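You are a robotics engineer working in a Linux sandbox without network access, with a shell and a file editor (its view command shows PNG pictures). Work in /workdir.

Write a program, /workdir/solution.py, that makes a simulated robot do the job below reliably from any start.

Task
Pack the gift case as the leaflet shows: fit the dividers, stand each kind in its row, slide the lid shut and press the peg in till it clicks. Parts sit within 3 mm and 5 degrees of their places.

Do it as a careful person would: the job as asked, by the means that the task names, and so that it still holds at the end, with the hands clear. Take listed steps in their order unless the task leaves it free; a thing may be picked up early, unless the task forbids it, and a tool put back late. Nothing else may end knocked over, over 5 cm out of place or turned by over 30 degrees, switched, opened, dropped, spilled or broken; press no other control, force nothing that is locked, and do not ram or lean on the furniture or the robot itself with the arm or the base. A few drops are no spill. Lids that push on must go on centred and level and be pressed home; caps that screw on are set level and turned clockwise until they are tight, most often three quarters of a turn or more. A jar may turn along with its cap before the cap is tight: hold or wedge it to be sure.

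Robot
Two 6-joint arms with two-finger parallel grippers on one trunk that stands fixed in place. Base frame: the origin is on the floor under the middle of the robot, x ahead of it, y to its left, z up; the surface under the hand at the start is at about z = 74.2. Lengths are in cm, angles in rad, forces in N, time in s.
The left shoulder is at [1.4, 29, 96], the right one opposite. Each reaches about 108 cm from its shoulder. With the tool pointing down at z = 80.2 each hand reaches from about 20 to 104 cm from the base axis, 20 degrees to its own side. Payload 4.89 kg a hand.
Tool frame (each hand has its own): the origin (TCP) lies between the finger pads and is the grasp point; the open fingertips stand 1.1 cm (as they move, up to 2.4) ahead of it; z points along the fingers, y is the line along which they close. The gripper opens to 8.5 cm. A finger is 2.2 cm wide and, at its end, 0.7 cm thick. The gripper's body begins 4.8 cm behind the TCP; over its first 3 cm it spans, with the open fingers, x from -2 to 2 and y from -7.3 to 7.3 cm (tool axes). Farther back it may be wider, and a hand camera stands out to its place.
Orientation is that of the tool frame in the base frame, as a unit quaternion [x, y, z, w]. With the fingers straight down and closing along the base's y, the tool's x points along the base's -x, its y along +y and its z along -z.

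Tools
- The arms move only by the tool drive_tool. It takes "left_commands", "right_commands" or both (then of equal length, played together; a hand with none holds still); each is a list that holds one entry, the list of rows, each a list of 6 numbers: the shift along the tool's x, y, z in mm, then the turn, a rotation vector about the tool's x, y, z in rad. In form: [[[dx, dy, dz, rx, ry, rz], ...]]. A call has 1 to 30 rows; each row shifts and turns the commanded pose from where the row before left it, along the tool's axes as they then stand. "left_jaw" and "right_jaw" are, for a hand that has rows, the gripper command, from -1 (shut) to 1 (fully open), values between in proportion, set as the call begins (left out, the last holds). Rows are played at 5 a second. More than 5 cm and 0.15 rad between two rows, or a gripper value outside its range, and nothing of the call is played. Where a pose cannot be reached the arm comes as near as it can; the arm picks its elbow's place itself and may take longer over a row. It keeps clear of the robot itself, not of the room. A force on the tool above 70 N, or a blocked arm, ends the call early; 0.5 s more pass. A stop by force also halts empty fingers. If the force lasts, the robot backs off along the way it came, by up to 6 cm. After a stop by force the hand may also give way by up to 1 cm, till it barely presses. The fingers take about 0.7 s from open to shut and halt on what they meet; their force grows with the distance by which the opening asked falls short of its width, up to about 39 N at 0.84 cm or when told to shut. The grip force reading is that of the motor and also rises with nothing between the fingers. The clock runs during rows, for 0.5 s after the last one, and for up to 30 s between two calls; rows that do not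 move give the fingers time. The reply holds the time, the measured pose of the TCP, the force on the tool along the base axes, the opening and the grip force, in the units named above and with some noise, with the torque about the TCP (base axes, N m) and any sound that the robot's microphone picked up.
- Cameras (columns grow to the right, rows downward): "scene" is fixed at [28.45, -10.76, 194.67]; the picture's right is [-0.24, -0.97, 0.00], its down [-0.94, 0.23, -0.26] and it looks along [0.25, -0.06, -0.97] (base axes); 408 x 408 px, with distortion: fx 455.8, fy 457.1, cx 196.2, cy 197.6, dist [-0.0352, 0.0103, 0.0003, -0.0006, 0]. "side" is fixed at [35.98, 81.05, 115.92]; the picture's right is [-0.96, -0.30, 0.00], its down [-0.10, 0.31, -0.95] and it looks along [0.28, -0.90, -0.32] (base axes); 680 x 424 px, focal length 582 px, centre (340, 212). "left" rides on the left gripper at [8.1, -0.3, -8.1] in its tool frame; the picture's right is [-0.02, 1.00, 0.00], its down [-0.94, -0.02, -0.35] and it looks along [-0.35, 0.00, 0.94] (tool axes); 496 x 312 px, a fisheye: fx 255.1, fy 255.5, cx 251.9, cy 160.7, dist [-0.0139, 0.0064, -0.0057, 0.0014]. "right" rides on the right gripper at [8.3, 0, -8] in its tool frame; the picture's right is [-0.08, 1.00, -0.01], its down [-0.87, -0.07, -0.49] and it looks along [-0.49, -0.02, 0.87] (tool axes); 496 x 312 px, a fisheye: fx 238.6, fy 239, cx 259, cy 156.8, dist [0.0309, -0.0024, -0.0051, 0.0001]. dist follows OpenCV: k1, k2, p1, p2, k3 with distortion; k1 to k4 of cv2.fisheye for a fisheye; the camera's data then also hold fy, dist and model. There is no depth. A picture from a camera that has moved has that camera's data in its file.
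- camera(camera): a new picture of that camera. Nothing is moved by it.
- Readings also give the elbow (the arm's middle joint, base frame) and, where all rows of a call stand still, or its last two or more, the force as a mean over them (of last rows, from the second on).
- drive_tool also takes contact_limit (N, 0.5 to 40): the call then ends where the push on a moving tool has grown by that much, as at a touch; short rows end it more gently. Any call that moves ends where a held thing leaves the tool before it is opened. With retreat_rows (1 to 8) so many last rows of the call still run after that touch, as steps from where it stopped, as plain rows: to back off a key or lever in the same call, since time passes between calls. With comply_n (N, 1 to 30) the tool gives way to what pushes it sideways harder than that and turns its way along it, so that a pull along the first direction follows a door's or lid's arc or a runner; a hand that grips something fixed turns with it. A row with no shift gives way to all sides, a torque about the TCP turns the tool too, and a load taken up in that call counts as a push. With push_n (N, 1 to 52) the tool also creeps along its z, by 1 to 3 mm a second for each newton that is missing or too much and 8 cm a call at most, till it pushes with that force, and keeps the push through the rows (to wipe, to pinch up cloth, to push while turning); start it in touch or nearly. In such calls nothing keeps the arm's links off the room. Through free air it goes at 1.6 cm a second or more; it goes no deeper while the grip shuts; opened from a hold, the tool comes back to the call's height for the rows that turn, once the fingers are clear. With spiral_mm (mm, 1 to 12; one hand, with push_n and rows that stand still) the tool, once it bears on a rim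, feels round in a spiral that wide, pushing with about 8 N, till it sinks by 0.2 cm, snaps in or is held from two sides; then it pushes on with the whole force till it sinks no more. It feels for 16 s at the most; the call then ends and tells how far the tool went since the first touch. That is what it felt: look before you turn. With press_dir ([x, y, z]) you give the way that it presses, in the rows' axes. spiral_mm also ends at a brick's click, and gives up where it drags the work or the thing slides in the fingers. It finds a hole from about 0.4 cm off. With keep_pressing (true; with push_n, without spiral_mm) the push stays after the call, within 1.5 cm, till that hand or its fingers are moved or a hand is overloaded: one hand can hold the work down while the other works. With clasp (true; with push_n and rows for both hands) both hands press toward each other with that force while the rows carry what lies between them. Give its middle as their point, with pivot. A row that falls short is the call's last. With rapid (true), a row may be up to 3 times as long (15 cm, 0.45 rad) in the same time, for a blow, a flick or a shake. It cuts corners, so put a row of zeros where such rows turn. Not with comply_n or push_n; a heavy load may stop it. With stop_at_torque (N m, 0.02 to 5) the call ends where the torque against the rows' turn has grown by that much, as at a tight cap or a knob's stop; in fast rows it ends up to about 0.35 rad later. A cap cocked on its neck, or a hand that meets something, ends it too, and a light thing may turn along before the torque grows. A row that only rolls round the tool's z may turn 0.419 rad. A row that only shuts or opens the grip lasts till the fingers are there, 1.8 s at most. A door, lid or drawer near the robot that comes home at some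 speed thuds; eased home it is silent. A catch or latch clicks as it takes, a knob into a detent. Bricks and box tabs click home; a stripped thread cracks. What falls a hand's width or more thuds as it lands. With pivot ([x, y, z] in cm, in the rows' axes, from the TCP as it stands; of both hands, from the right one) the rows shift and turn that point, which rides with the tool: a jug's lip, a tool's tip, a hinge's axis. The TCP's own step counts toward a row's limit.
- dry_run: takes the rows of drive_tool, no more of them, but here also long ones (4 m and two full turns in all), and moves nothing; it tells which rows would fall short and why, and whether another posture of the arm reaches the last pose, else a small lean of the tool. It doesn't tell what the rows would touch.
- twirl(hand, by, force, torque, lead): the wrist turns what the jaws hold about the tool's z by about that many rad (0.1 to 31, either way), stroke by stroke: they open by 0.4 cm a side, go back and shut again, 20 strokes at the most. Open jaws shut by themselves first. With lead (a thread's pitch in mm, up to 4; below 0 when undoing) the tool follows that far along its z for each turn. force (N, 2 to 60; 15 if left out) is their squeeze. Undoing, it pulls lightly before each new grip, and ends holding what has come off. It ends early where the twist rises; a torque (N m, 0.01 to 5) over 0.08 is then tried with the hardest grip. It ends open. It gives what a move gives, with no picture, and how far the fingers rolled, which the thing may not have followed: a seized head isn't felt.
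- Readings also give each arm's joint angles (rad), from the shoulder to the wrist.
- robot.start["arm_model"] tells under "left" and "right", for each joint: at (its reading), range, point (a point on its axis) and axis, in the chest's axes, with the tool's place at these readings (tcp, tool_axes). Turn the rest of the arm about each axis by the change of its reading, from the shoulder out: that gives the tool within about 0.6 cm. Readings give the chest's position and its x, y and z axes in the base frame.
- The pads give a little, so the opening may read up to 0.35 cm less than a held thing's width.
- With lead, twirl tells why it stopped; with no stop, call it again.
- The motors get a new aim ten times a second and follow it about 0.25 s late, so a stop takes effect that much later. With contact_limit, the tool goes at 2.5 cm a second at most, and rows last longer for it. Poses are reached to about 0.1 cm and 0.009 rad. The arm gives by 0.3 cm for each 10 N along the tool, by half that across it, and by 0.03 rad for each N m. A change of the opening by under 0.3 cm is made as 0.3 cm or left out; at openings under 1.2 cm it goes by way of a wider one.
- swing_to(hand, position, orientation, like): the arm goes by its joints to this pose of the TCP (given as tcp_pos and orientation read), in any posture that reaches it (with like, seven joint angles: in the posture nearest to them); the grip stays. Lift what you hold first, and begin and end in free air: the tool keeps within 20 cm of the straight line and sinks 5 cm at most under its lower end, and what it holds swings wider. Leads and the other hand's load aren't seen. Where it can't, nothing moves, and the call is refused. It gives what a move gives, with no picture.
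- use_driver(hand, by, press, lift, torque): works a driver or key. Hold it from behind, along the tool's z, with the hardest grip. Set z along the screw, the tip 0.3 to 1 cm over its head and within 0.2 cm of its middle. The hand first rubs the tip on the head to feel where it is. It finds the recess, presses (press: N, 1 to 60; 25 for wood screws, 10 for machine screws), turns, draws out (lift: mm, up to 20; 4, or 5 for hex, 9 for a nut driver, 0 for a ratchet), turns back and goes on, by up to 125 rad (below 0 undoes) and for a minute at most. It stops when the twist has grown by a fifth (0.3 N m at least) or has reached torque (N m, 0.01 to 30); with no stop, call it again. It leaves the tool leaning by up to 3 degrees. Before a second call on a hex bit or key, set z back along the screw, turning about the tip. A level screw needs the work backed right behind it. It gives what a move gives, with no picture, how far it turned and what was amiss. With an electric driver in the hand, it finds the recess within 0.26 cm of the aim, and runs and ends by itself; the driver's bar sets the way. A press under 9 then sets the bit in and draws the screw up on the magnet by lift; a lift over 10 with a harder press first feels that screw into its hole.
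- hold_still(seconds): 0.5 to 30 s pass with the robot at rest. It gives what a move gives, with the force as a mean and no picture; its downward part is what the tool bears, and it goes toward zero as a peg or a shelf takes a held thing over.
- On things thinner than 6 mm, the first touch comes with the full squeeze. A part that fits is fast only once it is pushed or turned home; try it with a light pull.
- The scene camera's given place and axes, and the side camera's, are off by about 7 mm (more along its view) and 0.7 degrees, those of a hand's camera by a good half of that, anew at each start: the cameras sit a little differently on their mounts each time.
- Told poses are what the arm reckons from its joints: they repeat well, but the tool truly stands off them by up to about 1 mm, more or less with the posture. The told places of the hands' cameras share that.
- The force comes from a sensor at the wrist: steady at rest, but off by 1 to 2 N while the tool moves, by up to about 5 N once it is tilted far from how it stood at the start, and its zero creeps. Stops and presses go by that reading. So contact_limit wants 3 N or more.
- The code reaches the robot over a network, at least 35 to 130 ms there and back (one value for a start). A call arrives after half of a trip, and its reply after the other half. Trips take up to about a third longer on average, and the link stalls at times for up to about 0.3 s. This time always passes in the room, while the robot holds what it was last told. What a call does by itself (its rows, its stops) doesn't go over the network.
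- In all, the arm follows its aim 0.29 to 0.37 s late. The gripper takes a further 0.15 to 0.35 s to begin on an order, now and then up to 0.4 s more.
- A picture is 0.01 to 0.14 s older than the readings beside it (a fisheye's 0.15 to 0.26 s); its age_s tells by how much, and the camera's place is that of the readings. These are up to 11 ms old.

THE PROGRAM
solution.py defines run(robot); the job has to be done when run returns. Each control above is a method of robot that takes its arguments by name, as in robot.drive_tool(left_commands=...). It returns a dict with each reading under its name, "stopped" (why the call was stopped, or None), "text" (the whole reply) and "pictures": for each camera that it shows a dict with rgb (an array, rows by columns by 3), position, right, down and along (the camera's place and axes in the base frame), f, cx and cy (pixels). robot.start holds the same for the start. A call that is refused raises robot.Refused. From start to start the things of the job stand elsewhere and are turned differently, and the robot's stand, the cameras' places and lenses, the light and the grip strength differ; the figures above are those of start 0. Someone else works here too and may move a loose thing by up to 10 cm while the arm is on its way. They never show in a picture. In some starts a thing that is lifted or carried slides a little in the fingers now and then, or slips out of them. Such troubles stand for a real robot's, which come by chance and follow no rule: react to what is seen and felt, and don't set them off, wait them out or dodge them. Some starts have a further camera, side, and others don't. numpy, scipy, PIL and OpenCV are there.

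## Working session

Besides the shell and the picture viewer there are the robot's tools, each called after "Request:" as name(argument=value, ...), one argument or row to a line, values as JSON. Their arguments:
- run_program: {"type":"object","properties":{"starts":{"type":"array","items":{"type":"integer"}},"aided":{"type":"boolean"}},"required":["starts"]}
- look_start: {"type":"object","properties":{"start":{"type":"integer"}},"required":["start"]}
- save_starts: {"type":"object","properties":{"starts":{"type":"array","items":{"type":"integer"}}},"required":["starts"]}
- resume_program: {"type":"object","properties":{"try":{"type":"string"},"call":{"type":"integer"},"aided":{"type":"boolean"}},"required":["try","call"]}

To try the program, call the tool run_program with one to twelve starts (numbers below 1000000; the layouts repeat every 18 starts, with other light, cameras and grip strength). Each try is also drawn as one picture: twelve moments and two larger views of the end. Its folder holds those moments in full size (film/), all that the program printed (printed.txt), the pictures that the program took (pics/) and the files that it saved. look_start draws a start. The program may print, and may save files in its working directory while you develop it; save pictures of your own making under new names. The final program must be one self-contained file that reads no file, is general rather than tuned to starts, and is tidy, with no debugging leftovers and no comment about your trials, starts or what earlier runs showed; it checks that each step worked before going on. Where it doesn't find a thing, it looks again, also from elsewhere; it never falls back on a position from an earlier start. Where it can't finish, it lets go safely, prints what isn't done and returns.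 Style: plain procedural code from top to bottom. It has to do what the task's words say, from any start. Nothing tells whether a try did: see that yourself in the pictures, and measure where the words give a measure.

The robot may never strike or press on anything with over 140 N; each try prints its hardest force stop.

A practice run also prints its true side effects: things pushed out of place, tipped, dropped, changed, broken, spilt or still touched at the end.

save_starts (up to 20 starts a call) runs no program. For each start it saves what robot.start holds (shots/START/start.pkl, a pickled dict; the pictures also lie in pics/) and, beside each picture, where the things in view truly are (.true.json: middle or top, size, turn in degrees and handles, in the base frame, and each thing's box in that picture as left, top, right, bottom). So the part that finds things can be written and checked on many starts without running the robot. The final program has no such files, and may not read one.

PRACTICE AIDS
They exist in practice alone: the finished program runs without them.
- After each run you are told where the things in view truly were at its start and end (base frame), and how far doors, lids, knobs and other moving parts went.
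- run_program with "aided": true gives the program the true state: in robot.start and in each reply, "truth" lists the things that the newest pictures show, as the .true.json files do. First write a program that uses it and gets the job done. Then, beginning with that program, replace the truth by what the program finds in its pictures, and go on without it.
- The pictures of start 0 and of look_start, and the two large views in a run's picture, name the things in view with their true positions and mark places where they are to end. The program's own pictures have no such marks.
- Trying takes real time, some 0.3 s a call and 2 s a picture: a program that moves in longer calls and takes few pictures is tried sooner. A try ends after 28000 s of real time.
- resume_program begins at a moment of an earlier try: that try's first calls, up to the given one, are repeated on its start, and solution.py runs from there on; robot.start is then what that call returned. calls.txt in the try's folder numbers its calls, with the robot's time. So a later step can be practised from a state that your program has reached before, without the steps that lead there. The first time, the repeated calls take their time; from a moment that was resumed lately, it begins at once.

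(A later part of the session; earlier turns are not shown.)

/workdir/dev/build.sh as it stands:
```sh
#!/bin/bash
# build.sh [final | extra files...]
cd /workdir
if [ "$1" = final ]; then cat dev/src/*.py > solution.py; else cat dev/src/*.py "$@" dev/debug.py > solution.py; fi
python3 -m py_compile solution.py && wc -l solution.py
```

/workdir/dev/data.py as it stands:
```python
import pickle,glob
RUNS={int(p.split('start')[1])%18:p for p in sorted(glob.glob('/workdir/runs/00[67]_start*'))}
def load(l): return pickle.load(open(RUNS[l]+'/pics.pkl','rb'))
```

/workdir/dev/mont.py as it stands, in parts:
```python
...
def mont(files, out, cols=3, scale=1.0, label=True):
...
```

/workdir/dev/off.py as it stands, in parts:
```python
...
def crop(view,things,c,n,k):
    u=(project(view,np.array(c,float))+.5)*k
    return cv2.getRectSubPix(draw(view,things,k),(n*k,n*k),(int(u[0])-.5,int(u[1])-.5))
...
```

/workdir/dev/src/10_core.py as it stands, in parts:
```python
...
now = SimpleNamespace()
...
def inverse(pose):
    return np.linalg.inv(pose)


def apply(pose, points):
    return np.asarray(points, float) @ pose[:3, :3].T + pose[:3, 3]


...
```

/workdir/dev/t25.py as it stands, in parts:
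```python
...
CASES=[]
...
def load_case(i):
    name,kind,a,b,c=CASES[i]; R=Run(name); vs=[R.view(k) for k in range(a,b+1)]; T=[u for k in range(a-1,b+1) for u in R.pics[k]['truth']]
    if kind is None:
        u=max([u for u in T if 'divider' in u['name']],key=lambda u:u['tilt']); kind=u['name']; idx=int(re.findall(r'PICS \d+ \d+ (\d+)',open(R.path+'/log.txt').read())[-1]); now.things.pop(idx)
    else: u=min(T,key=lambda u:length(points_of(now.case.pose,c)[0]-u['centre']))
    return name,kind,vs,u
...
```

```bash
cd /workdir && cat dev/src/55_locate.py dev/src/57_fallen.py dev/src/70_job.py
```

```text
def guises(thing):
    """What a thing may turn out to be at a closer look: kinds and poses."""
    if thing.packed or thing.kind in DIVIDER_END:
        return [(thing.kind, thing.pose)]
    if thing.kind in ROWS and tilt_of(thing.pose) < 0.1:
        return [(kind, thing.pose) for kind in ROWS]
    about = shift(*middle_of(thing))
    return [(thing.kind, about @ turn(z=yaw) @ inverse(about) @ thing.pose) for yaw in (0, np.pi)]


def find_ends(view, divider):
    """Follows a divider's top edge to both ends: they tell its kind and its middle. Returns how clear the edge is."""
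    along = np.arange(-280, 281) * 0.05
    points = points_of(divider.pose, grid(along, [-0.4, 0, 0.4], [DIVIDER_TOP]))
    colours = sample(cv2.GaussianBlur(view.rgb, (0, 0), 0.7), project(view, points)).reshape(-1, 3, 3)
    ridge = length(np.diff(colours - 0.7 * colours.mean(-1, keepdims=True), axis=1)).mean(1)
    evidence = np.minimum(ridge / np.median(ridge[abs(abs(along) - 8) < 1] + 1e-6), 0.75) - 0.375
    evidence *= visible(view, points[1::3], others(divider))
    total, divider.kind, middle = max((evidence[abs(along - middle) < end].sum(), kind, middle)
                                      for kind, end in DIVIDER_END.items() for middle in along[abs(along) < 3])
    divider.shape, divider.pose = SHAPES[divider.kind], divider.pose @ spot(middle)
    return total / (0.375 * (abs(along) < DIVIDER_END[divider.kind]).sum())


def locate(view, thing, doubt=1.2):
    """Measures a thing in a hand's picture. Returns whether it is about where it was thought to be."""
    trials = [(1.7 - 0.7 * thing.packed - 0.5 * (thing.kind in DIVIDER_END), thing.kind, thing.pose)]
    for kind, pose in guises(thing):
        thing.kind, thing.shape, thing.pose = kind, SHAPES[kind], pose
        freedom = (pose, (1, 5)) if kind in DIVIDER_END else ()
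        score = match(view, thing, doubt, *freedom) + fit([view], thing, *freedom)
        trials.append((score, kind, thing.pose))
    best = max(trials, key=lambda trial: trial[0])
    thing.score, thing.kind, thing.pose = best
    thing.shape = SHAPES[thing.kind]
    return best is not trials[0]


def locate_case(view, doubt):
    """Measures the case in a hand's picture. Returns whether it was found there."""
    stand_in = new_thing("case", now.case.pose)
    match(view, stand_in, doubt)
    now.case.score = fit([view], stand_in)
    if now.case.score > 0.5:
        note_moved(now.case, stand_in.pose)
    return now.case.score > 0.5


def look_into_case():
    """Measures the case from above; if it has gone, the scene camera finds it first. Returns the hand's picture."""
    for attempt in range(3):
        top = points_of(now.case.pose, [0, 0, RIM])[0]
        view = next((view for hand in free_hands(top) if (view := look_at(hand, top, 15 + 2 * attempt, (None, 0, 0.8)[attempt]))), None)
        if view and (locate_case(view, 0.3) or locate_case(view, 2.4)):
            return view
        park(*HANDS)
        things, now.things = now.things, []
        places = now.case.pose[:3, 3] + grid(np.arange(-15, 15), np.arange(-15, 15), [0])
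        attitudes = [turn(z=heading(now.case.pose) + yaw) for yaw in np.linspace(-0.7, 0.7, 11)]
        found = search(take("scene"), "case", places, attitudes, 1.5, 6)
        now.things = things
        if found:
            note_moved(now.case, found[0].pose)
    raise Trouble("the case can't be measured")


def look_at_dividers():
    """Finds the dividers that stand in the rack, with the hand's camera across them so that it sees their ends."""
    for rack in all_of("rack"):
        top = points_of(rack.pose, [0, 0, RACK_FLOOR + DIVIDER_TOP])[0]
        hand = nearest_hand(top)
        out = top - now.shoulder[hand]
        view = look_at(hand, top, 11, wrap(2 * (heading(rack.pose) - np.arctan2(out[1], out[0])) + np.pi) / 2, back=-1)
        if view is None:
            raise Trouble("the rack is out of reach")
        now.things = [thing for thing in now.things if thing not in riders(rack)]
        found = [new_thing("short divider", rack.pose @ spot(0, y, RACK_FLOOR)) for y in np.linspace(-8.6, 8.6, 11)]
        for divider in found:
            divider.score = locate(view, divider) and divider.score + find_ends(view, divider)
        for divider in sorted(found, key=lambda divider: -divider.score):
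            if divider.score > 1.9 and len(all_of(divider.kind)) < 2 and room_at(middle_of(divider), riders(rack)) > 2:
                now.things.append(divider)
        if sum(len(all_of(kind)) for kind in DIVIDER_END) == 4:
            offsets = np.array([inverse(rack.pose) @ divider.pose for divider in riders(rack)])
            x, y = offsets[:, :2, 3].T / now.scale
            aside = y - RACK_SLOTS[abs(y[:, None] - RACK_SLOTS).argmin(1)]
            rack.pose = rack.pose @ spot(x.mean(), aside.mean()) @ turn(z=np.mean([heading(offset) for offset in offsets]))
            return
        now.things = [thing for thing in others(rack) if thing not in riders(rack)]
    raise Trouble("the dividers are not where they were")


def views_around(point):
    """Pictures of a point from all round."""
    views = []
    for hand in sorted(free_hands(point), key=lambda hand: length(point - now.shoulder[hand])):
        for distance in (10, 16):
            if len(views) < 4:
                views += [view for yaw in (-2.4, -1.2, 0, 1.2, 2.4) if (view := look_at(hand, point, distance, yaw, back=-2))]
    return views


def hunt(kind):
    """Looks for a missing kind of thing with the hands' cameras: first where something unknown stands, then all over."""
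    survey()
    sweep = grid([42, 62, 82], np.arange(-70, 71, 20), [now.table])
    for point in [thing.pose[:3, 3] for thing in all_of("clutter")] + list(sweep[inside_table(sweep) > 0]):
        view = None if loose(kind) else look_at(nearest_hand(point), point, 20, 0)
        if view:
            clutter, now.things = all_of("clutter"), [thing for thing in now.things if thing.kind != "clutter"]
            admit([thing for lying in {False, kind in ROWS} for thing in sightings(view, kind, point, lying)])
            now.things += [thing for thing in clutter if room_at(thing.pose[:3, 3], loose(kind)) > 1.5]
    if not loose(kind):
        raise Trouble("no %s is to be found" % kind)


# ---------------------------------------------------------------- things that have fallen

def fallen_shape(kind):
    """A shape with edges and patches that serve in any attitude."""
    form = SHAPES[kind]
    if kind in DIVIDER_END:
        end, slot, mouth = DIVIDER_END[kind], *((CELL_X / 2, DIVIDER_TOP - 0.5) if kind == "long divider" else (CELL_Y / 2, 0.5))
        edges = [outline([(-end, y, 0), (end, y, 0), (end, y, DIVIDER_TOP), (-end, y, DIVIDER_TOP)], lit=False) for y in (-0.15, 0.15)]
        edges += [outline([(x + side, y, mouth), (x + side, y, DIVIDER_TOP / 2)], False, 0.4, False)
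                  for x, side, y in grid([-slot, slot], [-0.2, 0.2], [-0.15, 0.15])]
        return shape(form.solids, edges, [("table", -1.0, grid(np.linspace(1 - end, end - 1, 5), [0], [1, 4]))])
    if kind in TURNED:
        rims = sorted({ring for section in TURNED[kind] for ring in (section[:2], section[2:])})
        tint, axis = {"bottle": "green", "jar": "yellow"}.get(kind, "red"), grid([0], [0], np.linspace(0.15, 1.85, 6) * form.middle[2])
        return shape(form.solids, [outline(circle(radius, z, 8 + int(8 * radius)), lit=False, spacing=1) for radius, z in rims],
                     [("table", -0.5, axis), (tint, 0.5, axis[4:] if kind == "peg" else axis)])
    return shape(form.solids, [form.edges], form.patches[:3])


def height_map(point):
    """How high the known things reach round a point; gives a function of places."""
    cells = grid(np.arange(-30, 30, 0.4), np.arange(-30, 30, 0.4), np.arange(0, 14, 0.25)).reshape(150, 150, -1, 3)
    near = [thing for thing in now.things if length((middle_of(thing) - point)[:2]) < 25 + thing.shape.size and thing.kind != "clutter"]
    heights = np.float32((cells[..., 2] - 0.15).clip(0) * (room_at(cells + [*point[:2], now.table], near) < 0.25)).max(-1)
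    return lambda places: now.table + sample(heights, ((places - point)[..., 1::-1] / 0.4).round() + 75)


def facing(view, poses):
    """The poses of round things, each spun so that its x points toward the camera."""
    x, y, _ = np.einsum("nij,ni->jn", poses[:, :3, :3], view.told[:3, 3] - poses[:, :3, 3])
    return poses @ nudged(np.eye(4), np.eye(4), (5,), np.arctan2(y, x)[:, None])


def likely_poses(views, thing, point, chance):
    """Throws a thing down at random round a point and breeds the throws that agree best with the pictures."""
    form, heights = thing.shape, height_map(point)
    low, high = form.points.min(0), form.points.max(0)
    body = grid(*[np.linspace(a, b, 2 + int((b - a) / max(0.7, (high - low)[1] / 12))) for a, b in zip(low, high)])
    body = body[abs(room_at(now.scale * body, [new_thing(thing.kind, np.eye(4))])) < 0.2]
    edges = form.edges
    for r0, z0, r1, z1 in TURNED.get(thing.kind, []):
        edges = np.vstack([edges] + [outline([(0.1 * r0, side * r0, z0), (0.1 * r1, side * r1, z1)], False, form.size / 30, False)
                                     for side in (-1, 1)])
    count = 40000
    tips = chance.uniform(-np.pi, np.pi, (count, 3)) * ([1, 0.15, 0.15] if thing.kind == "lid" else [1, 0.3, 1])
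    tips[:, 1:] = np.where(chance.random((count, 2)) < 0.5, np.pi / 2 * (tips[:, 1:] / [9, np.pi / 2]).round(), tips[:, 1:])
    throws = np.c_[point + chance.normal(0, 5, (count, 3)), tips]
    for spread in (1.6, 1.1, 0.7, 0.5, 0.3, 0.2):
        poses = np.tile(np.eye(4), (len(throws), 1, 1))
        poses[:, :3, 3], poses[:, :3, :3] = throws[:, :3], Rotation.from_euler("ZYX", throws[:, 3:]).as_matrix()
        poses = poses @ spot(*-form.middle)
        if spread > 0.6:
            rise = np.concatenate([(heights(skin) - skin[..., 2]).max(1) for skin in (points_of(part, body) for part in np.array_split(poses, 20))])
            poses[:, 2, 3] += rise
            throws[:, 2] += rise
        scores = 0
        for view in views:
            some = edges[chance.choice(len(edges), 40, replace=False)]
            shown = facing(view, poses) if thing.kind in TURNED else poses
            blur = 0.8 * 2 ** int(np.clip(np.log2(0.6 * spread * pixels_per_cm(view, point)), 0, 2))
            scores = scores + edge_score(view, shown, some, blur) + tint_score(view, shown, form.patches)
        best = np.argsort(-scores)[:3000]
        # Only a few are kept of those that lie alike, so that the first good one doesn't crowd out the rest.
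        niches = np.c_[throws[best, :3] / 2.5, 2 * abs(poses[best, :3, 0 if thing.kind in DIVIDER_END else 2]), 1.5 * poses[best, 2, 2]].round()
        best = best[np.sort(np.unique(niches, axis=0, return_index=True)[1])][:int(150 * spread)]
        throws = np.repeat(throws[best], 10000 // len(best), 0)
        throws += chance.normal(0, spread, throws.shape) * chance.random((len(throws), 1)) / [1, 1, 1, form.size, form.size, 3]
    return poses[best]


def examine(views, kind, point):
    """Finds a thing in any attitude round a point."""
    form, trials = fallen_shape(kind), []
    poses = likely_poses(views, new_thing(kind, None, form), point, np.random.default_rng(len(now.ruled_out)))
    for pose in poses[:6]:
        trial = new_thing(kind, pose, form)
        trial.score = fit(views, trial, axes=range(6), spans=(4, 2.5, 1.5))
        trial.score += np.mean([edge_score(view, trial.pose, edges_in(view, trial), 0.8) + tint_score(view, trial.pose, form.patches) for view in views])
        trials.append(trial)
    return trials


# ---------------------------------------------------------------- the job

def get_bearings():
    for attempts_left in (2, 1, 0):
        try:
            find_case()
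            survey()
            calibrate()
            return survey()
        except Trouble:
            if not attempts_left:
                raise


def arrange_case():
    """Where a seat is out of reach or the lid's way is blocked, the case is moved as little as will do."""
    if now.good_stand is not None and abs(now.good_stand - now.case.pose).max() < 0.4:
        return
    if not workable(now.case.pose):
        look_into_case()
        stand = next((pose for pose in drag_places(now.case) if workable(shift(1.5) @ pose) and best_plan(now.case, pose)), None)
        if stand is not None:
            drag(now.case, stand)
            look_into_case()
            survey()
            return
    now.good_stand = now.case.pose


def choose(kind, goal):
    """The loose thing of a kind that is easiest to take to a goal; if none can be taken there, one is brought nearer."""
    for _ in range(2):
        if kind in DIVIDER_END:
            look_at_dividers()
        elif not loose(kind):
            hunt(kind)
        costs = {thing: plan.cost for thing in loose(kind) if (plan := best_plan(thing, goal))}
        if costs:
            return min(costs, key=costs.get)
        if kind in DIVIDER_END:
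            rack = all_of("rack")[0]
            place = next((pose for pose in drag_places(rack) if best_plan(rack, pose) and all(
                best_plan(divider, goal, shift(1.5) @ pose @ inverse(rack.pose) @ divider.pose) for divider in loose(kind))), None)
            if place is None:
                break
            now.rack_home = rack.pose if now.rack_home is None else now.rack_home
            drag(rack, place)
        else:
            relay(max(loose(kind), key=lambda thing: len(hands_at(thing, thing.pose))), goal)
    raise Trouble("no hand can take a %s to its place" % kind)


def miss_of(thing, seat):
    """How far a packed thing stands off its seat, seen from above."""
    view = look_into_case()
    if not locate(view, thing):
        now.things.remove(thing)
        raise Trouble("the %s is not in its place" % thing.kind)
    return length((thing.pose - now.case.pose @ seat)[:2, 3])


def lock(peg):
    """Presses the peg home."""
    top = points_of(now.case.pose, [HOLE_X, 0, PEG_HOME + TURNED["peg"][-1][-1]])[0]
    hand = nearest_hand(top)
    park(OTHER[hand])
    height = press_on(hand, top, 55)
    if height < -0.6:
        now.things.remove(peg)
    if not now.clicks:
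        raise Trouble("the peg has not clicked")


def recover(regrip):
    """Takes stock anew after a mishap."""
    if now.held:
        check_grip()
    look_into_case()
    survey()
    if now.held and regrip:
        put_aside()


def pack(kind, seat):
    """Gets one thing onto its seat and checks that it is there; after a mishap it takes stock and tries again."""
    thing, mishap, tolerance = None, None, 0.2
    for attempt in range(10):
        try:
            if mishap:
                recover(attempt % 2 == 0)
            mishap = None
            if not (thing in now.things and thing.packed or now.held):
                arrange_case()
                thing = choose(kind, now.case.pose @ seat)
            if not (kind == "peg" and thing.packed):
                if not now.held:
                    fetch(thing, now.case.pose @ seat)
                now.clicks = 0
                {"lid": slide_lid, "peg": insert_peg}.get(kind, put_in)(seat)
            if kind == "peg":
                return lock(thing)
            if miss_of(thing, seat) < tolerance:
                return
            tolerance *= 1.25
        except Trouble as trouble:
            mishap = trouble
    raise mishap or Trouble("the %s does not sit right" % kind)


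def tidy_up():
    """Lets go of what is still held, puts the rack back if it was moved, and takes the hands clear."""
    for _ in range(3):
        try:
            if now.held:
                put_aside()
            for rack in all_of("rack"):
                if now.rack_home is not None and length((rack.pose - now.rack_home)[:2, 3]) > 3.5:
                    drag(rack, now.rack_home)
            break
        except Trouble as trouble:
            print("While tidying up: %s." % trouble)
    park(*HANDS)


def run(robot):
    begin(robot)
    to_do = list(ORDER)
    try:
        get_bearings()
        while to_do:
            for seat in seats(to_do[0]):
                pack(to_do[0], seat)
            to_do.pop(0)
    except (Trouble, robot.Refused) as trouble:
        print("Stopped: %s. Not done: %s." % (trouble, ", ".join(to_do)))
    tidy_up()
```

```bash
cd /workdir && cat dev/src/60_steps.py dev/debug.py dev/drop.py dev/t25.py
```

```text
# ---------------------------------------------------------------- taking and putting

def plan_for(thing, goal, hands=HANDS):
    plan = best_plan(thing, goal, hands=hands)
    if plan is None:
        raise Trouble("no hand can take the %s to its place" % thing.kind)
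    return plan


def look_closely(hand, thing):
    """Measures a thing and the small things next to it from where the hand stands."""
    view, expected = take(hand), new_thing(thing.kind, thing.pose)
    for other in others(thing):
        middle = middle_of(other)
        if other.kind in (*ROWS, "block") and length(middle - middle_of(thing)) < 14 and visible(view, middle[None], others(other)):
            locate(view, other)
    if not locate(view, thing) or thing.kind != expected.kind:
        now.ruled_out.append(expected)
        raise Trouble("the %s is not where it was" % expected.kind)


def close_on(thing, plan):
    """Goes down over a thing from just above it and shuts the fingers on it."""
    hand, grasp = plan.hand, thing.pose @ plan.hold
    if (move(hand, at_height(grasp, now.aim[hand][2, 3]), contact_limit=6)
            or move(hand, grasp, step=0.35, contact_limit=5)):
        if length((tool(hand) - grasp)[:3, 3]) > 0.3:
            raise Trouble("the fingers ran into something at the %s" % thing.kind)
    if abs(set_opening(hand, 0) - plan.width) > min(0.4, 0.6 * plan.width):
        set_opening(hand, plan.wide)
        raise Trouble("the fingers missed the %s" % thing.kind)


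def fetch(thing, goal):
    """Picks a thing up in such a way that the hand can take it to the goal."""
    plan = plan_for(thing, goal)
    hand = plan.hand
    park(OTHER[hand])
    travel(hand, within_reach(hand, at_height(thing.pose @ plan.hold, now.table + 16)), FULL_OPENING)
    look_closely(hand, thing)
    plan = plan_for(thing, goal, [hand])
    expected = thing.pose
    travel(hand, shift(z=APPROACH) @ thing.pose @ plan.hold, plan.wide)
    look_closely(hand, thing)
    if length(rotation_of(inverse(expected) @ thing.pose)) > 0.3:
        raise Trouble("the %s has turned" % thing.kind)
    close_on(thing, plan)
    off = inverse(tool(hand)) @ thing.pose @ plan.hold
    pose = shift(off[0, 3], 0, off[2, 3]) @ turn(y=rotation_of(off)[1]) @ inverse(plan.hold)
    now.held = SimpleNamespace(hand=hand, thing=thing, plan=plan, pose=pose, taken=pose, width=opening(hand), origin=thing.pose)
    thing.packed = False
    if move(hand, *way_out(thing, thing.pose)[1:] @ plan.hold, step=1.2):
        settle()
    check_grip()


def check_grip():
    held = now.held
    if opening(held.hand) < held.width - min(0.5, 0.5 * held.width):
        now.held = None
        now.things.remove(held.thing)
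        raise Trouble("the %s has slipped out of the fingers" % held.thing.kind)


def check_load(view):
    """Finds out how the held thing sits in the fingers."""
    check_grip()
    thing, frame = now.held.thing, tool(now.held.hand)
    thing.score = match(view, thing, 1.2, frame, IN_FINGERS) + fit([view], thing, frame, IN_FINGERS)
    if thing.score > 0.9:
        now.held.pose = inverse(frame) @ thing.pose


def holding_at(pose):
    """The tool pose that has the held thing at this pose."""
    plan = now.held.plan
    return pose @ plan.final_hold @ inverse(plan.hold) @ inverse(now.held.pose)


def lower(hand, goal):
    """Goes down to the goal and a little past it, till the hand feels a touch. Returns how far above the goal it ends."""
    if not move(hand, shift(z=1.0) @ goal, step=0.35, contact_limit=7):
        move(hand, shift(z=-0.4) @ goal, step=0.12, contact_limit=4)
    return tool(hand)[2, 3] - goal[2, 3]


def let_go(pose):
    held, now.held = now.held, None
    held.thing.pose, held.thing.packed = pose, in_case(pose)
    set_opening(held.hand, held.width + 0.5)
    move(held.hand, within_reach(held.hand, shift(z=6) @ now.aim[held.hand]), step=0.8)


def set_down(place):
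    """Puts the held thing on the table or in the rack."""
    hand = now.held.hand
    park(OTHER[hand])
    travel(hand, shift(z=APPROACH) @ holding_at(place))
    check_grip()
    if lower(hand, holding_at(place)) > 2.5:
        raise Trouble("the place for the %s is taken" % now.held.thing.kind)
    let_go(place)


def put_aside():
    """Puts the held thing back where it lay, or on a free place if it came out of the case."""
    held = now.held
    held.plan.final_hold = held.plan.hold
    places = free_places(held.thing) if in_case(held.origin) and held.thing.kind not in DIVIDER_END else []
    set_down(next((place for place in places if reaches(held.hand, holding_at(place), 3)), held.origin))


def relay(thing, goal=None, keep_clear=()):
    """Moves a thing to a free place; given a goal, to one from which a hand can take it there."""
    takers, givers = hands_at(thing, thing.pose), HANDS if goal is None else hands_at(thing, goal)
    for place in free_places(thing, keep_clear)[:1500 if takers and givers else 0]:
        if (goal is None or best_plan(thing, goal, place, givers)) and best_plan(thing, place, hands=takers):
            fetch(thing, place)
            return set_down(place)
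    raise Trouble("the %s can't be brought within reach" % thing.kind)


def drag(thing, pose):
    """Slides the case or the rack over the table, after taking loose goods out of its way."""
    track = [new_thing(thing.kind, stage) for stage in way_out(thing, pose)]
    for other in others(thing):
        if other.kind in TURNED and not other.packed and floor_room(other, other.pose, track[:-1]) < 0.8:
            relay(other, keep_clear=track)
    plan = plan_for(thing, pose)
    hand, way = plan.hand, way_out(thing, pose)[::-1] @ plan.hold
    park(OTHER[hand])
    travel(hand, shift(z=APPROACH + 2) @ way[0], plan.wide)
    close_on(thing, plan)
    move(hand, *way, step=0.4, contact_limit=30)
    note_moved(thing, at_height(upright(tool(hand) @ inverse(plan.hold)), now.table))
    set_opening(hand, plan.wide)
    move(hand, shift(z=APPROACH + 2) @ now.aim[hand], step=0.8)


def bring_to(seat):
    """Carries the held thing to where its way to a seat begins, and makes sure that the case is still there."""
    hand, thing = now.held.hand, now.held.thing
    for measured in (False, True):
        park(OTHER[hand])
        travel(hand, holding_at(way_out(thing, now.case.pose @ seat)[-1]))
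        check_grip()
        if measured:
            break
        stand_in = new_thing("case", now.case.pose)
        # The lid hides the case from the hand that carries it.
        score = fit([take("scene" if thing.kind == "lid" else hand)], stand_in, axes=STANDING)
        if score > 0.4 and length((stand_in.pose - now.case.pose)[:2, 3]) < 0.3:
            break
        look_into_case()


def press_on(hand, top, most):
    """Presses on a point with shut fingers, till a click or up to a force. Returns how far above the point they end."""
    poses = np.array([within_reach(hand, shift(*top) @ turn(z=yaw) @ FINGERS_DOWN @ shift(z=-tip_ahead(0)), top)
                      for yaw in np.arange(8) * np.pi / 4])
    cost = abs(posture(hand, poses).roll) + np.minimum(hand_crowding(hand, shift(z=1) @ poses, 0, now.things), 20)
    pose = poses[np.argmin(cost)]
    travel(hand, shift(z=2.5) @ pose, 0)
    move(hand, pose, step=0.1, contact_limit=4)
    for _ in range(25):
        last = now.clicks or tool(hand)[2, 3] < pose[2, 3] - 0.6
        move(hand, shift(z=-0.2) @ now.aim[hand], step=0.1, rest=3)
        if last or force(hand)[2] > most:
            break
    height = tool(hand)[2, 3] - pose[2, 3]
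    move(hand, shift(z=5) @ now.aim[hand], step=0.8)
    return height


def put_in(seat):
    """Stands the held divider or container on its seat in the case."""
    held = now.held
    bring_to(seat)
    pose = now.case.pose @ seat
    # A thing that has swung in the fingers catches on the way down: the hand tries to undo such a swing.
    for swung in (0, 0.05, -0.05, 0.1, -0.1):
        held.pose = turn(y=swung) @ held.taken
        move(held.hand, at_height(holding_at(pose), now.aim[held.hand][2, 3]), step=0.5, contact_limit=7)
        height = lower(held.hand, holding_at(pose))
        check_grip()
        if height < 2.0:
            break
        move(held.hand, shift(z=1.5) @ now.aim[held.hand], step=0.5)
    else:
        held.pose = held.taken
        raise Trouble("the %s does not go down" % held.thing.kind)
    let_go(pose)
    if held.thing.kind in DIVIDER_END and height > 0.25:
        press_on(held.hand, points_of(pose, [0, 0, DIVIDER_TOP])[0], 12)


def slide_lid(seat):
    """Feeds the lid's nose into the grooves and slides it to the end stop; where it catches, it tries a little aside."""
    hand = now.held.hand
    bring_to(seat)
    pose = now.case.pose @ seat
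    outward = pose[:3, 0]
    for aside, lift in [(0, 0), (-0.18, 0), (0.18, 0), (0, 0.25), (0, -0.25), (-0.36, 0), (0.36, 0), (0, 0.5), (0, -0.5)]:
        check_load(take(hand))
        mouth = holding_at(pose @ spot(LID_TRAVEL, aside, lift + 0.12))
        if move(hand, mouth, step=0.5, rest=3, contact_limit=5):
            break
        idle = force(hand)
        # The push has to stay light, or the whole case would slide along.
        for x, z, step in [(21.5, lift + 0.12, 0.15), (18, lift / 2, 0.15), (9, 0, 0.4), (1, 0, 0.4)]:
            stopped = move(hand, holding_at(pose @ spot(x, aside, z)), step=step, contact_limit=5.5)
            if stopped or (force(hand) - idle) @ outward > 5:
                break
        else:
            move(hand, holding_at(pose @ spot(-0.6, aside)), step=0.12, contact_limit=6)
            check_grip()
            return let_go(pose)
        check_grip()
        move(hand, shift(*outward * ((mouth - now.aim[hand])[:3, 3] @ outward)) @ now.aim[hand], step=0.8)
    raise Trouble("the lid does not slide")


def insert_peg(seat):
    """Sets the peg into the hole of the shut lid; where its tip lands on the rim, the hand feels round for the hole."""
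    hand = now.held.hand
    bring_to(seat)
    pose = now.case.pose @ seat
    move(hand, shift(z=2) @ holding_at(pose), step=0.4, contact_limit=5)
    move(hand, holding_at(pose), step=0.1, contact_limit=4)
    for spiral in (4, 8, 0):
        if tool(hand)[2, 3] - holding_at(pose)[2, 3] < 0.45:
            check_grip()
            return let_go(pose)
        if spiral:
            drive(hand, [[0] * 6] * 3, push_n=8, spiral_mm=spiral, press_dir=(-tool(hand)[2, :3]).tolist())
            now.aim[hand] = tool(hand)
    raise Trouble("the peg does not find the hole")

# ======== development hooks (not part of the final program)
import pickle as _pk, time as _time, traceback as _tb
np.set_printoptions(precision=2, suppress=True, linewidth=170)
_L = open('log.txt', 'w'); _PICS = []; _TR = {}
def log(*a): print('%6.1f' % now.reply.get('time', 0), *[('%.2f' % x if isinstance(x, (float, np.floating)) else x) for x in a], file=_L, flush=True)
def _state():
    return dict(scale=now.scale, table=now.table, camera_fix=dict(now.camera_fix), table_edges=getattr(now, 'table_edges', None), table_colour=now.table_colour, balance=dict(now.balance), wall=now.wall,
                things=[(t.kind, t.pose, t.packed, t.shape if t.kind not in SHAPES else None) for t in now.things], held=now.held and now.held.thing in now.things and (now.held.hand, now.held.thing.kind, now.held.pose, now.things.index(now.held.thing)), bias=dict(now.bias))
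class _R:
    def __init__(s, r): s.r = r; s.start = r.start; s.Refused = r.Refused
    def __getattr__(s, n):
        def f(**k):
            r = getattr(s.r, n)(**k)
            if n == 'camera':
                P = dict(r['pictures'][k['camera']]); P.pop('rgb')
                P.update(cam=k['camera'], last={a: b for a, b in now.reply.items() if a not in ('pictures', 'text', 'truth')}, truth=r.get('truth'), state=_state())
                _PICS.append(P); _TR['t'] = r.get('truth') or []
            else:
                if r.get('stopped'): log('   touch' if 'as much as was asked' in r['stopped'] else '   STOP ' + r['stopped'][:90], *[np.array(r[h + q]) for h in HANDS if h + '_commands' in k for q in ('_wrist_force', '_tcp_pos')])
                for key in r:
                    if 'sound' in key or 'heard' in key: log('   SOUND', key, r[key])
            return r
        return f
def _err(t, pose=None):
    pose = t.pose if pose is None else pose
    c = points_of(pose, t.shape.middle + [.312 * (t.kind == 'case'), 0, 0])[0]
    T = [u for u in _TR.get('t', []) if t.kind in u['name'].replace('sliding', '')]
    if not T: return 'at %s' % c
    u = min(T, key=lambda u: length(c - u['centre']))
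    yaw = '' if t.kind in TURNED else ' yaw %.1f' % np.degrees(wrap(2 * (heading(pose) - np.radians(u['yaw']))) / 2)
    return 'err %s%s tilt %.1f/%s' % (c - u['centre'], yaw, np.degrees(tilt_of(pose)), u['tilt'])
def _hook(name, after=None, before=None):
    if name not in globals(): return
    f = globals()[name]
    def g(*a, **k):
        if before: before(*a, **k)
        r = f(*a, **k)
        if after: after(r, *a, **k)
        return r
    globals()[name] = g
def _ti(s, *a): Exception.__init__(s, *a); log('!! TROUBLE', *a, '(pic %d)' % (len(_PICS) - 1))
Trouble.__init__ = _ti
_hook('calibrate', lambda r: log('calibrated', '%.4f' % now.scale, now.table, now.case.score, now.bias['left'], now.bias['right'], _err(now.case), *[now.camera_fix[h] * [1, 1, 1, 57, 57, 57] for h in HANDS]))
_hook('survey', lambda r, *a, **k: log('survey pic', len(_PICS) - 1, ' '.join('%s(%.0f,%.0f|%.1f)' % (t.kind[:4], *t.pose[:2, 3], t.score or t.shape.size) for t in now.things if not t.packed), 'missing', missing()))
_hook('look_at_dividers', lambda r: log('  dividers pic', len(_PICS) - 1, *['%s %.2f %s' % (t.kind[0], t.score, _err(t)[:30]) for t in riders(all_of('rack')[0])]))
_hook('locate', lambda r, v, t, *a, **k: t in now.things and log('  locate', t.kind, v.camera, 'pic', len(_PICS) - 1, r, t.score, _err(t)))
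_hook('locate_case', lambda r, v, *a, **k: log('  case', v.camera, 'pic', len(_PICS) - 1, now.case.score, _err(now.case)))
_hook('fetch', lambda r, t, *a, **k: (r := now.held.plan) and log(' fetched', t.kind, r.hand, 'cost', r.cost, 'w', r.width, opening(r.hand), 'slack', r.wide - r.width, 'hold', inverse(r.hold)[:3, 3], 'lean', tilt_of(r.hold @ FINGERS_DOWN)), lambda t, *a, **k: log('FETCH', t.kind, t.pose[:2, 3]))
_hook('check_load', lambda r, v, *a, **k: log('  load pic', len(_PICS) - 1, 'slid', (inverse(now.held.taken) @ now.held.pose)[:3, 3], rotation_of(inverse(now.held.taken) @ now.held.pose) * 57, now.held.thing.score, _err(now.held.thing), force(v.camera)))
_hook('lower', lambda r, h, *a, **k: log('  lower', r, force(h), torque(h)))
_run = run
def run(robot):
    t0 = _time.process_time()
    try: _run(_R(robot))
    except Exception: log(_tb.format_exc()); print(_tb.format_exc()[-100:])
    log('END cpu', _time.process_time() - t0)
    _pk.dump(dict(pics=_PICS, state=_state(), start={k: v for k, v in robot.start.items() if k != 'pictures'}), open('pics.pkl', 'wb'))

_hook('miss_of', lambda r, t, s: log('PLACED', t.kind, r))
_hook('press_on', lambda r, h, *a: log('  pressed', r, now.clicks))
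_hook('drag', None, lambda t, p: log('DRAG', t.kind, (p - t.pose)[:2, 3], np.degrees(wrap(heading(p) - heading(t.pose)))))
_hook('set_down', None, lambda p: log('SET DOWN', p[:2, 3]))
_hook('hunt', None, lambda k: log('HUNT', k))
_hook('bring_to', lambda r, s: log('  brought pic', len(_PICS) - 1, _err(now.held.thing)))

# ---- practice only: lets the held thing fall at a given share of the next traverse
_D = dict(at=None, rg=None)
_drive0 = drive
def drive(hand, rows, **options):
    if _D['at'] is not None and now.held and now.held.hand == hand and not options:
        rows = np.array(rows); far = length((rows[:, :3].sum(0) @ tool(hand)[:3, :3].T)[:2]) > 50
        if far or _D['at'] < 0:
            k = int(np.clip(abs(_D['at']) * len(rows) - 2, 0, len(rows) - 1)); w = now.held.width; end = _D['at'] >= 1; _D['at'] = None
            if end: k = len(rows); rows = np.vstack([rows, np.zeros((2, 6))])
            if k: _drive0(hand, rows[:k])
            _drive0(hand, rows[k:k + 4], **{hand + '_jaw': min(1, 2 * (w + 1.0) / FULL_OPENING - 1)})
            _drive0(hand, [[0] * 6], **{hand + '_jaw': -1}); log('FORCED DROP', now.held.thing.kind, tool(hand)[:3, 3])
            return 'the held thing left the tool'
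    return _drive0(hand, rows, **options)
# fallen things offline
exec(open('/workdir/dev/off.py').read()); import re
CASES=[]
for f in sorted(glob.glob('runs/019_*/log.txt')):
    for m in re.finditer(r'FELL (.*) n \d+ PICS (\d+) (\d+) .*case \[(.*)\]',open(f).read()):
        c=np.array(m[4].split(),float)
        if c[2]>-5: CASES.append((f.split('/')[1],m[1],int(m[2]),int(m[3]),c))
for s,a in [(18,28),(19,36),(21,27),(22,32),(24,27),(25,25)]: CASES.append(('017_start%d'%s,None,a,a+4,None))
def load_case(i):
    name,kind,a,b,c=CASES[i]; R=Run(name); vs=[R.view(k) for k in range(a,b+1)]; T=[u for k in range(a-1,b+1) for u in R.pics[k]['truth']]
    if kind is None:
        u=max([u for u in T if 'divider' in u['name']],key=lambda u:u['tilt']); kind=u['name']; idx=int(re.findall(r'PICS \d+ \d+ (\d+)',open(R.path+'/log.txt').read())[-1]); now.things.pop(idx)
    else: u=min(T,key=lambda u:length(points_of(now.case.pose,c)[0]-u['centre']))
    return name,kind,vs,u
if __name__=='__main__':
  ims=[]
  for i in eval(sys.argv[1]):
    if i>=len(CASES): break
    name,kind,vs,u=load_case(i); t0=time.time(); rg=np.random.default_rng(i)
    tr=examine(vs,kind,np.r_[u['centre'][:2]+rg.normal(0,3,2),now.table+5]); e=lambda t:length(middle_of(t)-u['centre']); b=max(tr,key=lambda t:t.score)
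    print(i,name[-3:],kind,'tilt %d/%d'%(np.degrees(tilt_of(b.pose)),u['tilt']),'score %.2f err %.2f'%(b.score,e(b)),'rank',tr.index(b),'wrong %.2f'%max([t.score for t in tr if e(t)>1],default=0),'%.0fs'%(time.time()-t0),flush=True)
    ims.append(crop(vs[2],[b],u['centre'],200,1))
  mont(ims,sys.argv[2],9,1)
```

```bash
cd /workdir && cat dev/off.py && dev/build.sh && cat > dev/t26.py <<'E'
exec(open('/workdir/dev/t25.py').read().split("if __name__")[0])
ims=[]
for i in range(len(CASES)):
    name,kind,vs,u=load_case(i)
    print(i,name[-3:],kind,u['tilt'],np.round(apply(inverse(now.case.pose),u['centre']),1),len(vs))
    if kind=='tin' and u['tilt']>30: ims+=[crop(v,[],u['centre'],120,2) for v in vs[:5]]
mont(ims,'v/a.png',5,1)
E
python3 dev/t26.py
```

```text
# offline harness: exec the sources, serve stored pictures
import os; os.environ["OMP_NUM_THREADS"]=os.environ["OPENBLAS_NUM_THREADS"]="1"
import sys,glob,time; sys.path.insert(0,'/workdir/dev')
for f in sorted(glob.glob('/workdir/dev/src/*.py')): exec(compile(open(f).read(),f,'exec'))
from data import load; from mont import mont
np.set_printoptions(precision=2,suppress=True,linewidth=170)
class Fake:
    def hold_still(s,seconds): return s.P['last']
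    def camera(s,camera): return {'pictures':{camera:s.P}}
def setup(d):
    r=Fake(); r.start=d['start']; begin(r)
def V(P):
    now.robot.P=P; now.reply=P['last']; return take(P['cam'])
def draw(view,things,k=2,col=(255,0,255)):
    im=cv2.resize(view.rgb[...,::-1].astype(np.uint8),None,fx=k,fy=k,interpolation=cv2.INTER_CUBIC)
    for t in things:
        e=edges_in(view,t)[:,:3] if len(t.shape.edges) else t.shape.points
        for u in (project(view,points_of(t.pose,e))+.5)*k-.5:
            if 0<=u[0]<im.shape[1]-1 and 0<=u[1]<im.shape[0]-1: im[int(round(u[1])),int(round(u[0]))]=col
    return im
def crop(view,things,c,n,k):
    u=(project(view,np.array(c,float))+.5)*k
    return cv2.getRectSubPix(draw(view,things,k),(n*k,n*k),(int(u[0])-.5,int(u[1])-.5))
def tru(d,kind): return [t for t in d['truth'] if kind in t['name'].replace('sliding','')]
SC=[1.0485,1.0095,1.0005,1.0427,0.9416,0.9399,0.9926,1.0127,0.926,0.9738,0.9429,0.9843,0.9998,1.0611,0.9939,1.0178,1.07,0.9639]
import pickle
from PIL import Image
class Run:
        s.path=path if path.startswith('/') else '/workdir/runs/'+path
        s.d=pickle.load(open(s.path+'/pics.pkl','rb')); s.files=sorted((f for f in glob.glob(s.path+'/pics/*.png') if int(os.path.basename(f).split('_')[0])>0),key=lambda f:int(os.path.basename(f).split('_')[0])); s.pics=s.d['pics']
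        assert len(s.files)==len(s.pics),(len(s.files),len(s.pics))
    def view(s,k):
        P=dict(s.pics[k]); P['rgb']=np.array(Image.open(s.files[k]).convert('RGB')); setup(s.d); st=P['state']
        for key in ('scale','table','table_edges','table_colour'): setattr(now,key,st[key])
        if 'balance' in st: now.balance=dict(st['balance'])
        else:
            k0=[p['cam'] for p in s.pics].index(P['cam']); V(dict(s.pics[k0],rgb=np.array(Image.open(s.files[k0]).convert('RGB'))))
        now.camera_fix=dict(st['camera_fix']); now.bias=st.get('bias',now.bias); now.wall=st.get('wall',now.wall)
        for kind,pose,packed,form in st['things']:
            now.things.append(new_thing(kind,pose,form)); now.things[-1].packed=packed
        now.case=(all_of('case') or [None])[0]; v=V(P); s.truth=P['truth']; now.aim={h:tool(h) for h in HANDS}
        if st['held']:
            h,kind,pose=st['held'][:3]; t=now.things[st['held'][3]] if len(st['held'])>3 else loose(kind)[0]
            t.pose=tool(h)@pose; now.held=SimpleNamespace(hand=h,thing=t,pose=pose,taken=pose)
        return v
    def err(s,t):
        c=points_of(t.pose,t.shape.middle+[.312*(t.kind=='case'),0,0])[0]
        T=[u for u in s.truth or [] if t.kind in u['name'].replace('sliding','')]
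        return min((c-u['centre'] for u in T),key=length,default=np.full(3,np.nan))
1778 solution.py
0 234 tin 0 [ 1.  -7.6  5.1] 5
1 234 tin 0 [ 15.7 -13.6   4.2] 5
2 234 peg 105 [ 9.   8.7 10.6] 5
3 234 lid 6 [10.5 27.5  2.8] 5
4 235 short divider 88 [-5.9 -0.   6.4] 5
5 235 bottle 90 [-26.2 -14.5   2.5] 5
6 235 jar 90 [16.9 -6.3  2.5] 5
7 235 tin 89 [ -2.6 -21.2   2.5] 5
8 236 long divider 92 [-15.2  -0.9   8. ] 5
9 236 short divider 92 [-22.3   4.8   4.7] 5
10 236 short divider 91 [-24.9  13.8   2.3] 5
11 236 bottle 90 [-25.4 -13.2   2.4] 5
12 236 jar 0 [  3.3 -22.6   4. ] 5
13 236 tin 0 [-10.9 -16.2   4. ] 5
14 237 jar 0 [-7.6  0.   5.1] 5
15 237 tin 0 [-0.6 -6.9  5.1] 5
16 238 jar 0 [-6.6  0.   4.7] 5
17 238 tin 0 [-0.  -6.3  4.7] 5
18 238 jar 90 [-19.  -10.7   2.4] 5
19 238 peg 180 [26.3 -2.6  1.9] 5
20 238 lid 0 [33.7 13.5  1.5] 6
21 242 bottle 90 [-21.   -3.9   2.3] 5
22 242 tin 0 [ 14.4 -10.1   3.7] 5
23 242 jar 0 [-15.1  -7.8   3.7] 5
24 242 lid 0 [38.  12.4  1.3] 5
25 245 long divider 0 [ 0.1 -3.2  3.3] 5
26 245 long divider 92 [-21.9   6.3   1.6] 5
27 245 short divider 0 [-29.4  15.6   3.1] 5
28 245 short divider 40 [-25.2  16.1   3.9] 5
29 245 bottle 0 [-16.  -15.2   4.2] 5
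30 245 jar 0 [-27.4  -9.2   3.9] 5
31 245 tin 83 [-14.1   3.6   2.7] 5
32 248 bottle 0 [-7.2  6.5  5. ] 5
33 248 jar 0 [33.3 -0.6  4. ] 5
34 248 lid 0 [25.8 22.7  1.4] 5
35 251 jar 0 [ 0.1 -0.   4.6] 5
36 251 tin 90 [-5.9 -0.8 10.7] 5
37 251 tin 89 [-28.1   1.5   2.3] 5
38 251 peg 95 [26.  15.4  0.9] 5
39 251 lid 0 [27.3 27.1  1.3] 5
40 t18 long divider 117 [ -4.6 -34.1   1.3] 5
41 t19 long divider 45 [-24.1   5.1   3.8] 5
42 t21 long divider 90 [-31.7   5.8   2.3] 5
43 t22 short divider 45 [-33.7   9.2   3.4] 5
44 t24 long divider 45 [-25.3   4.1   3.6] 5
45 t25 long divider 45 [-27.2  16.2   3.7] 5
```

View /workdir/v/a.png

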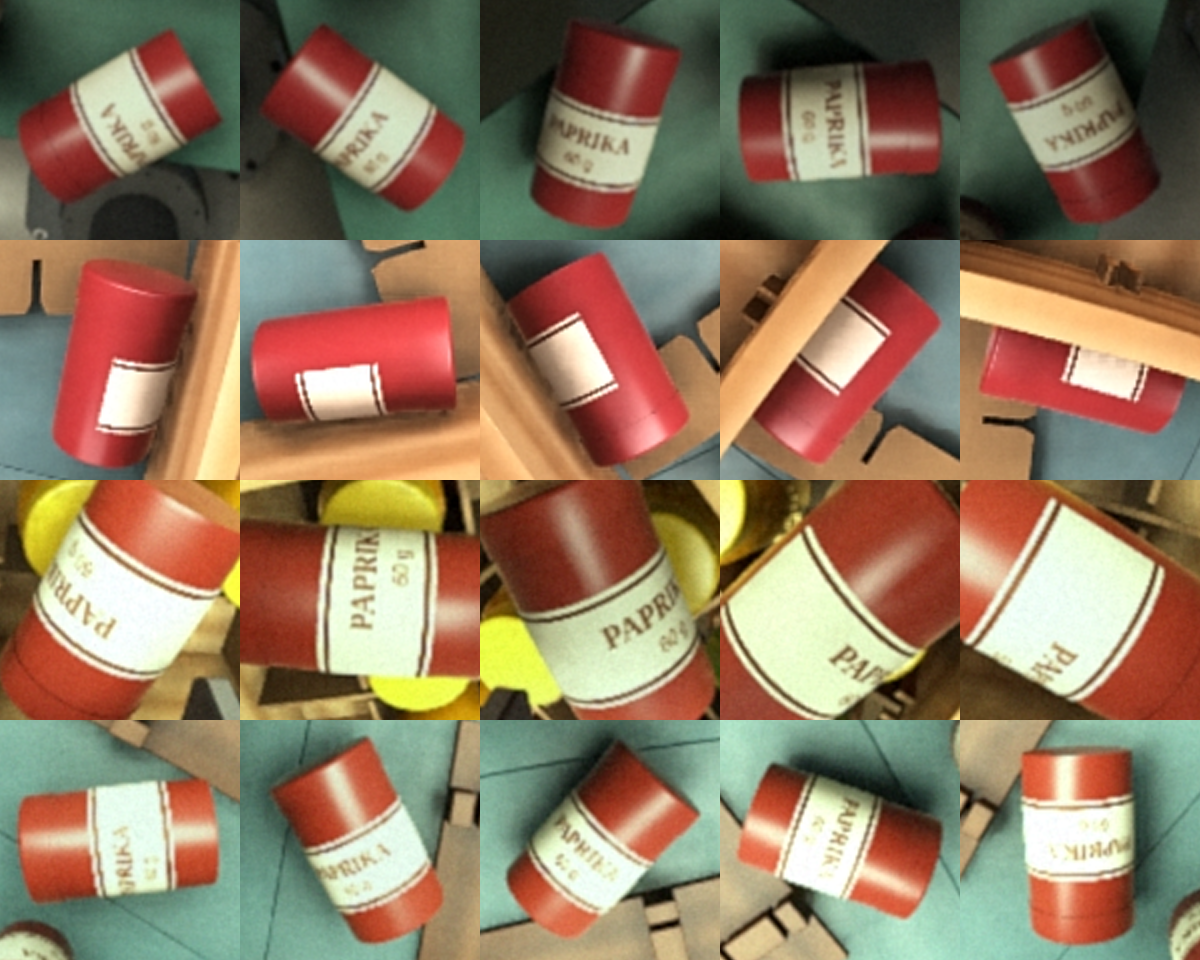

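```bash
cd /workdir && cp -r dev/src dev/src_bak6 && cat > dev/t26.py <<'E'
exec(open('/workdir/dev/t25.py').read().split("if __name__")[0])
ims=[]
for i in eval(sys.argv[1]):
    name,kind,vs,u=load_case(i)
    ims+=[crop(v,[],u['centre'],240,1) for v in vs[:5]]
mont(ims,'v/a.png',5,1)
E
python3 dev/t26.py 4,8,5,11,32,19
```

```text
(no output)
```

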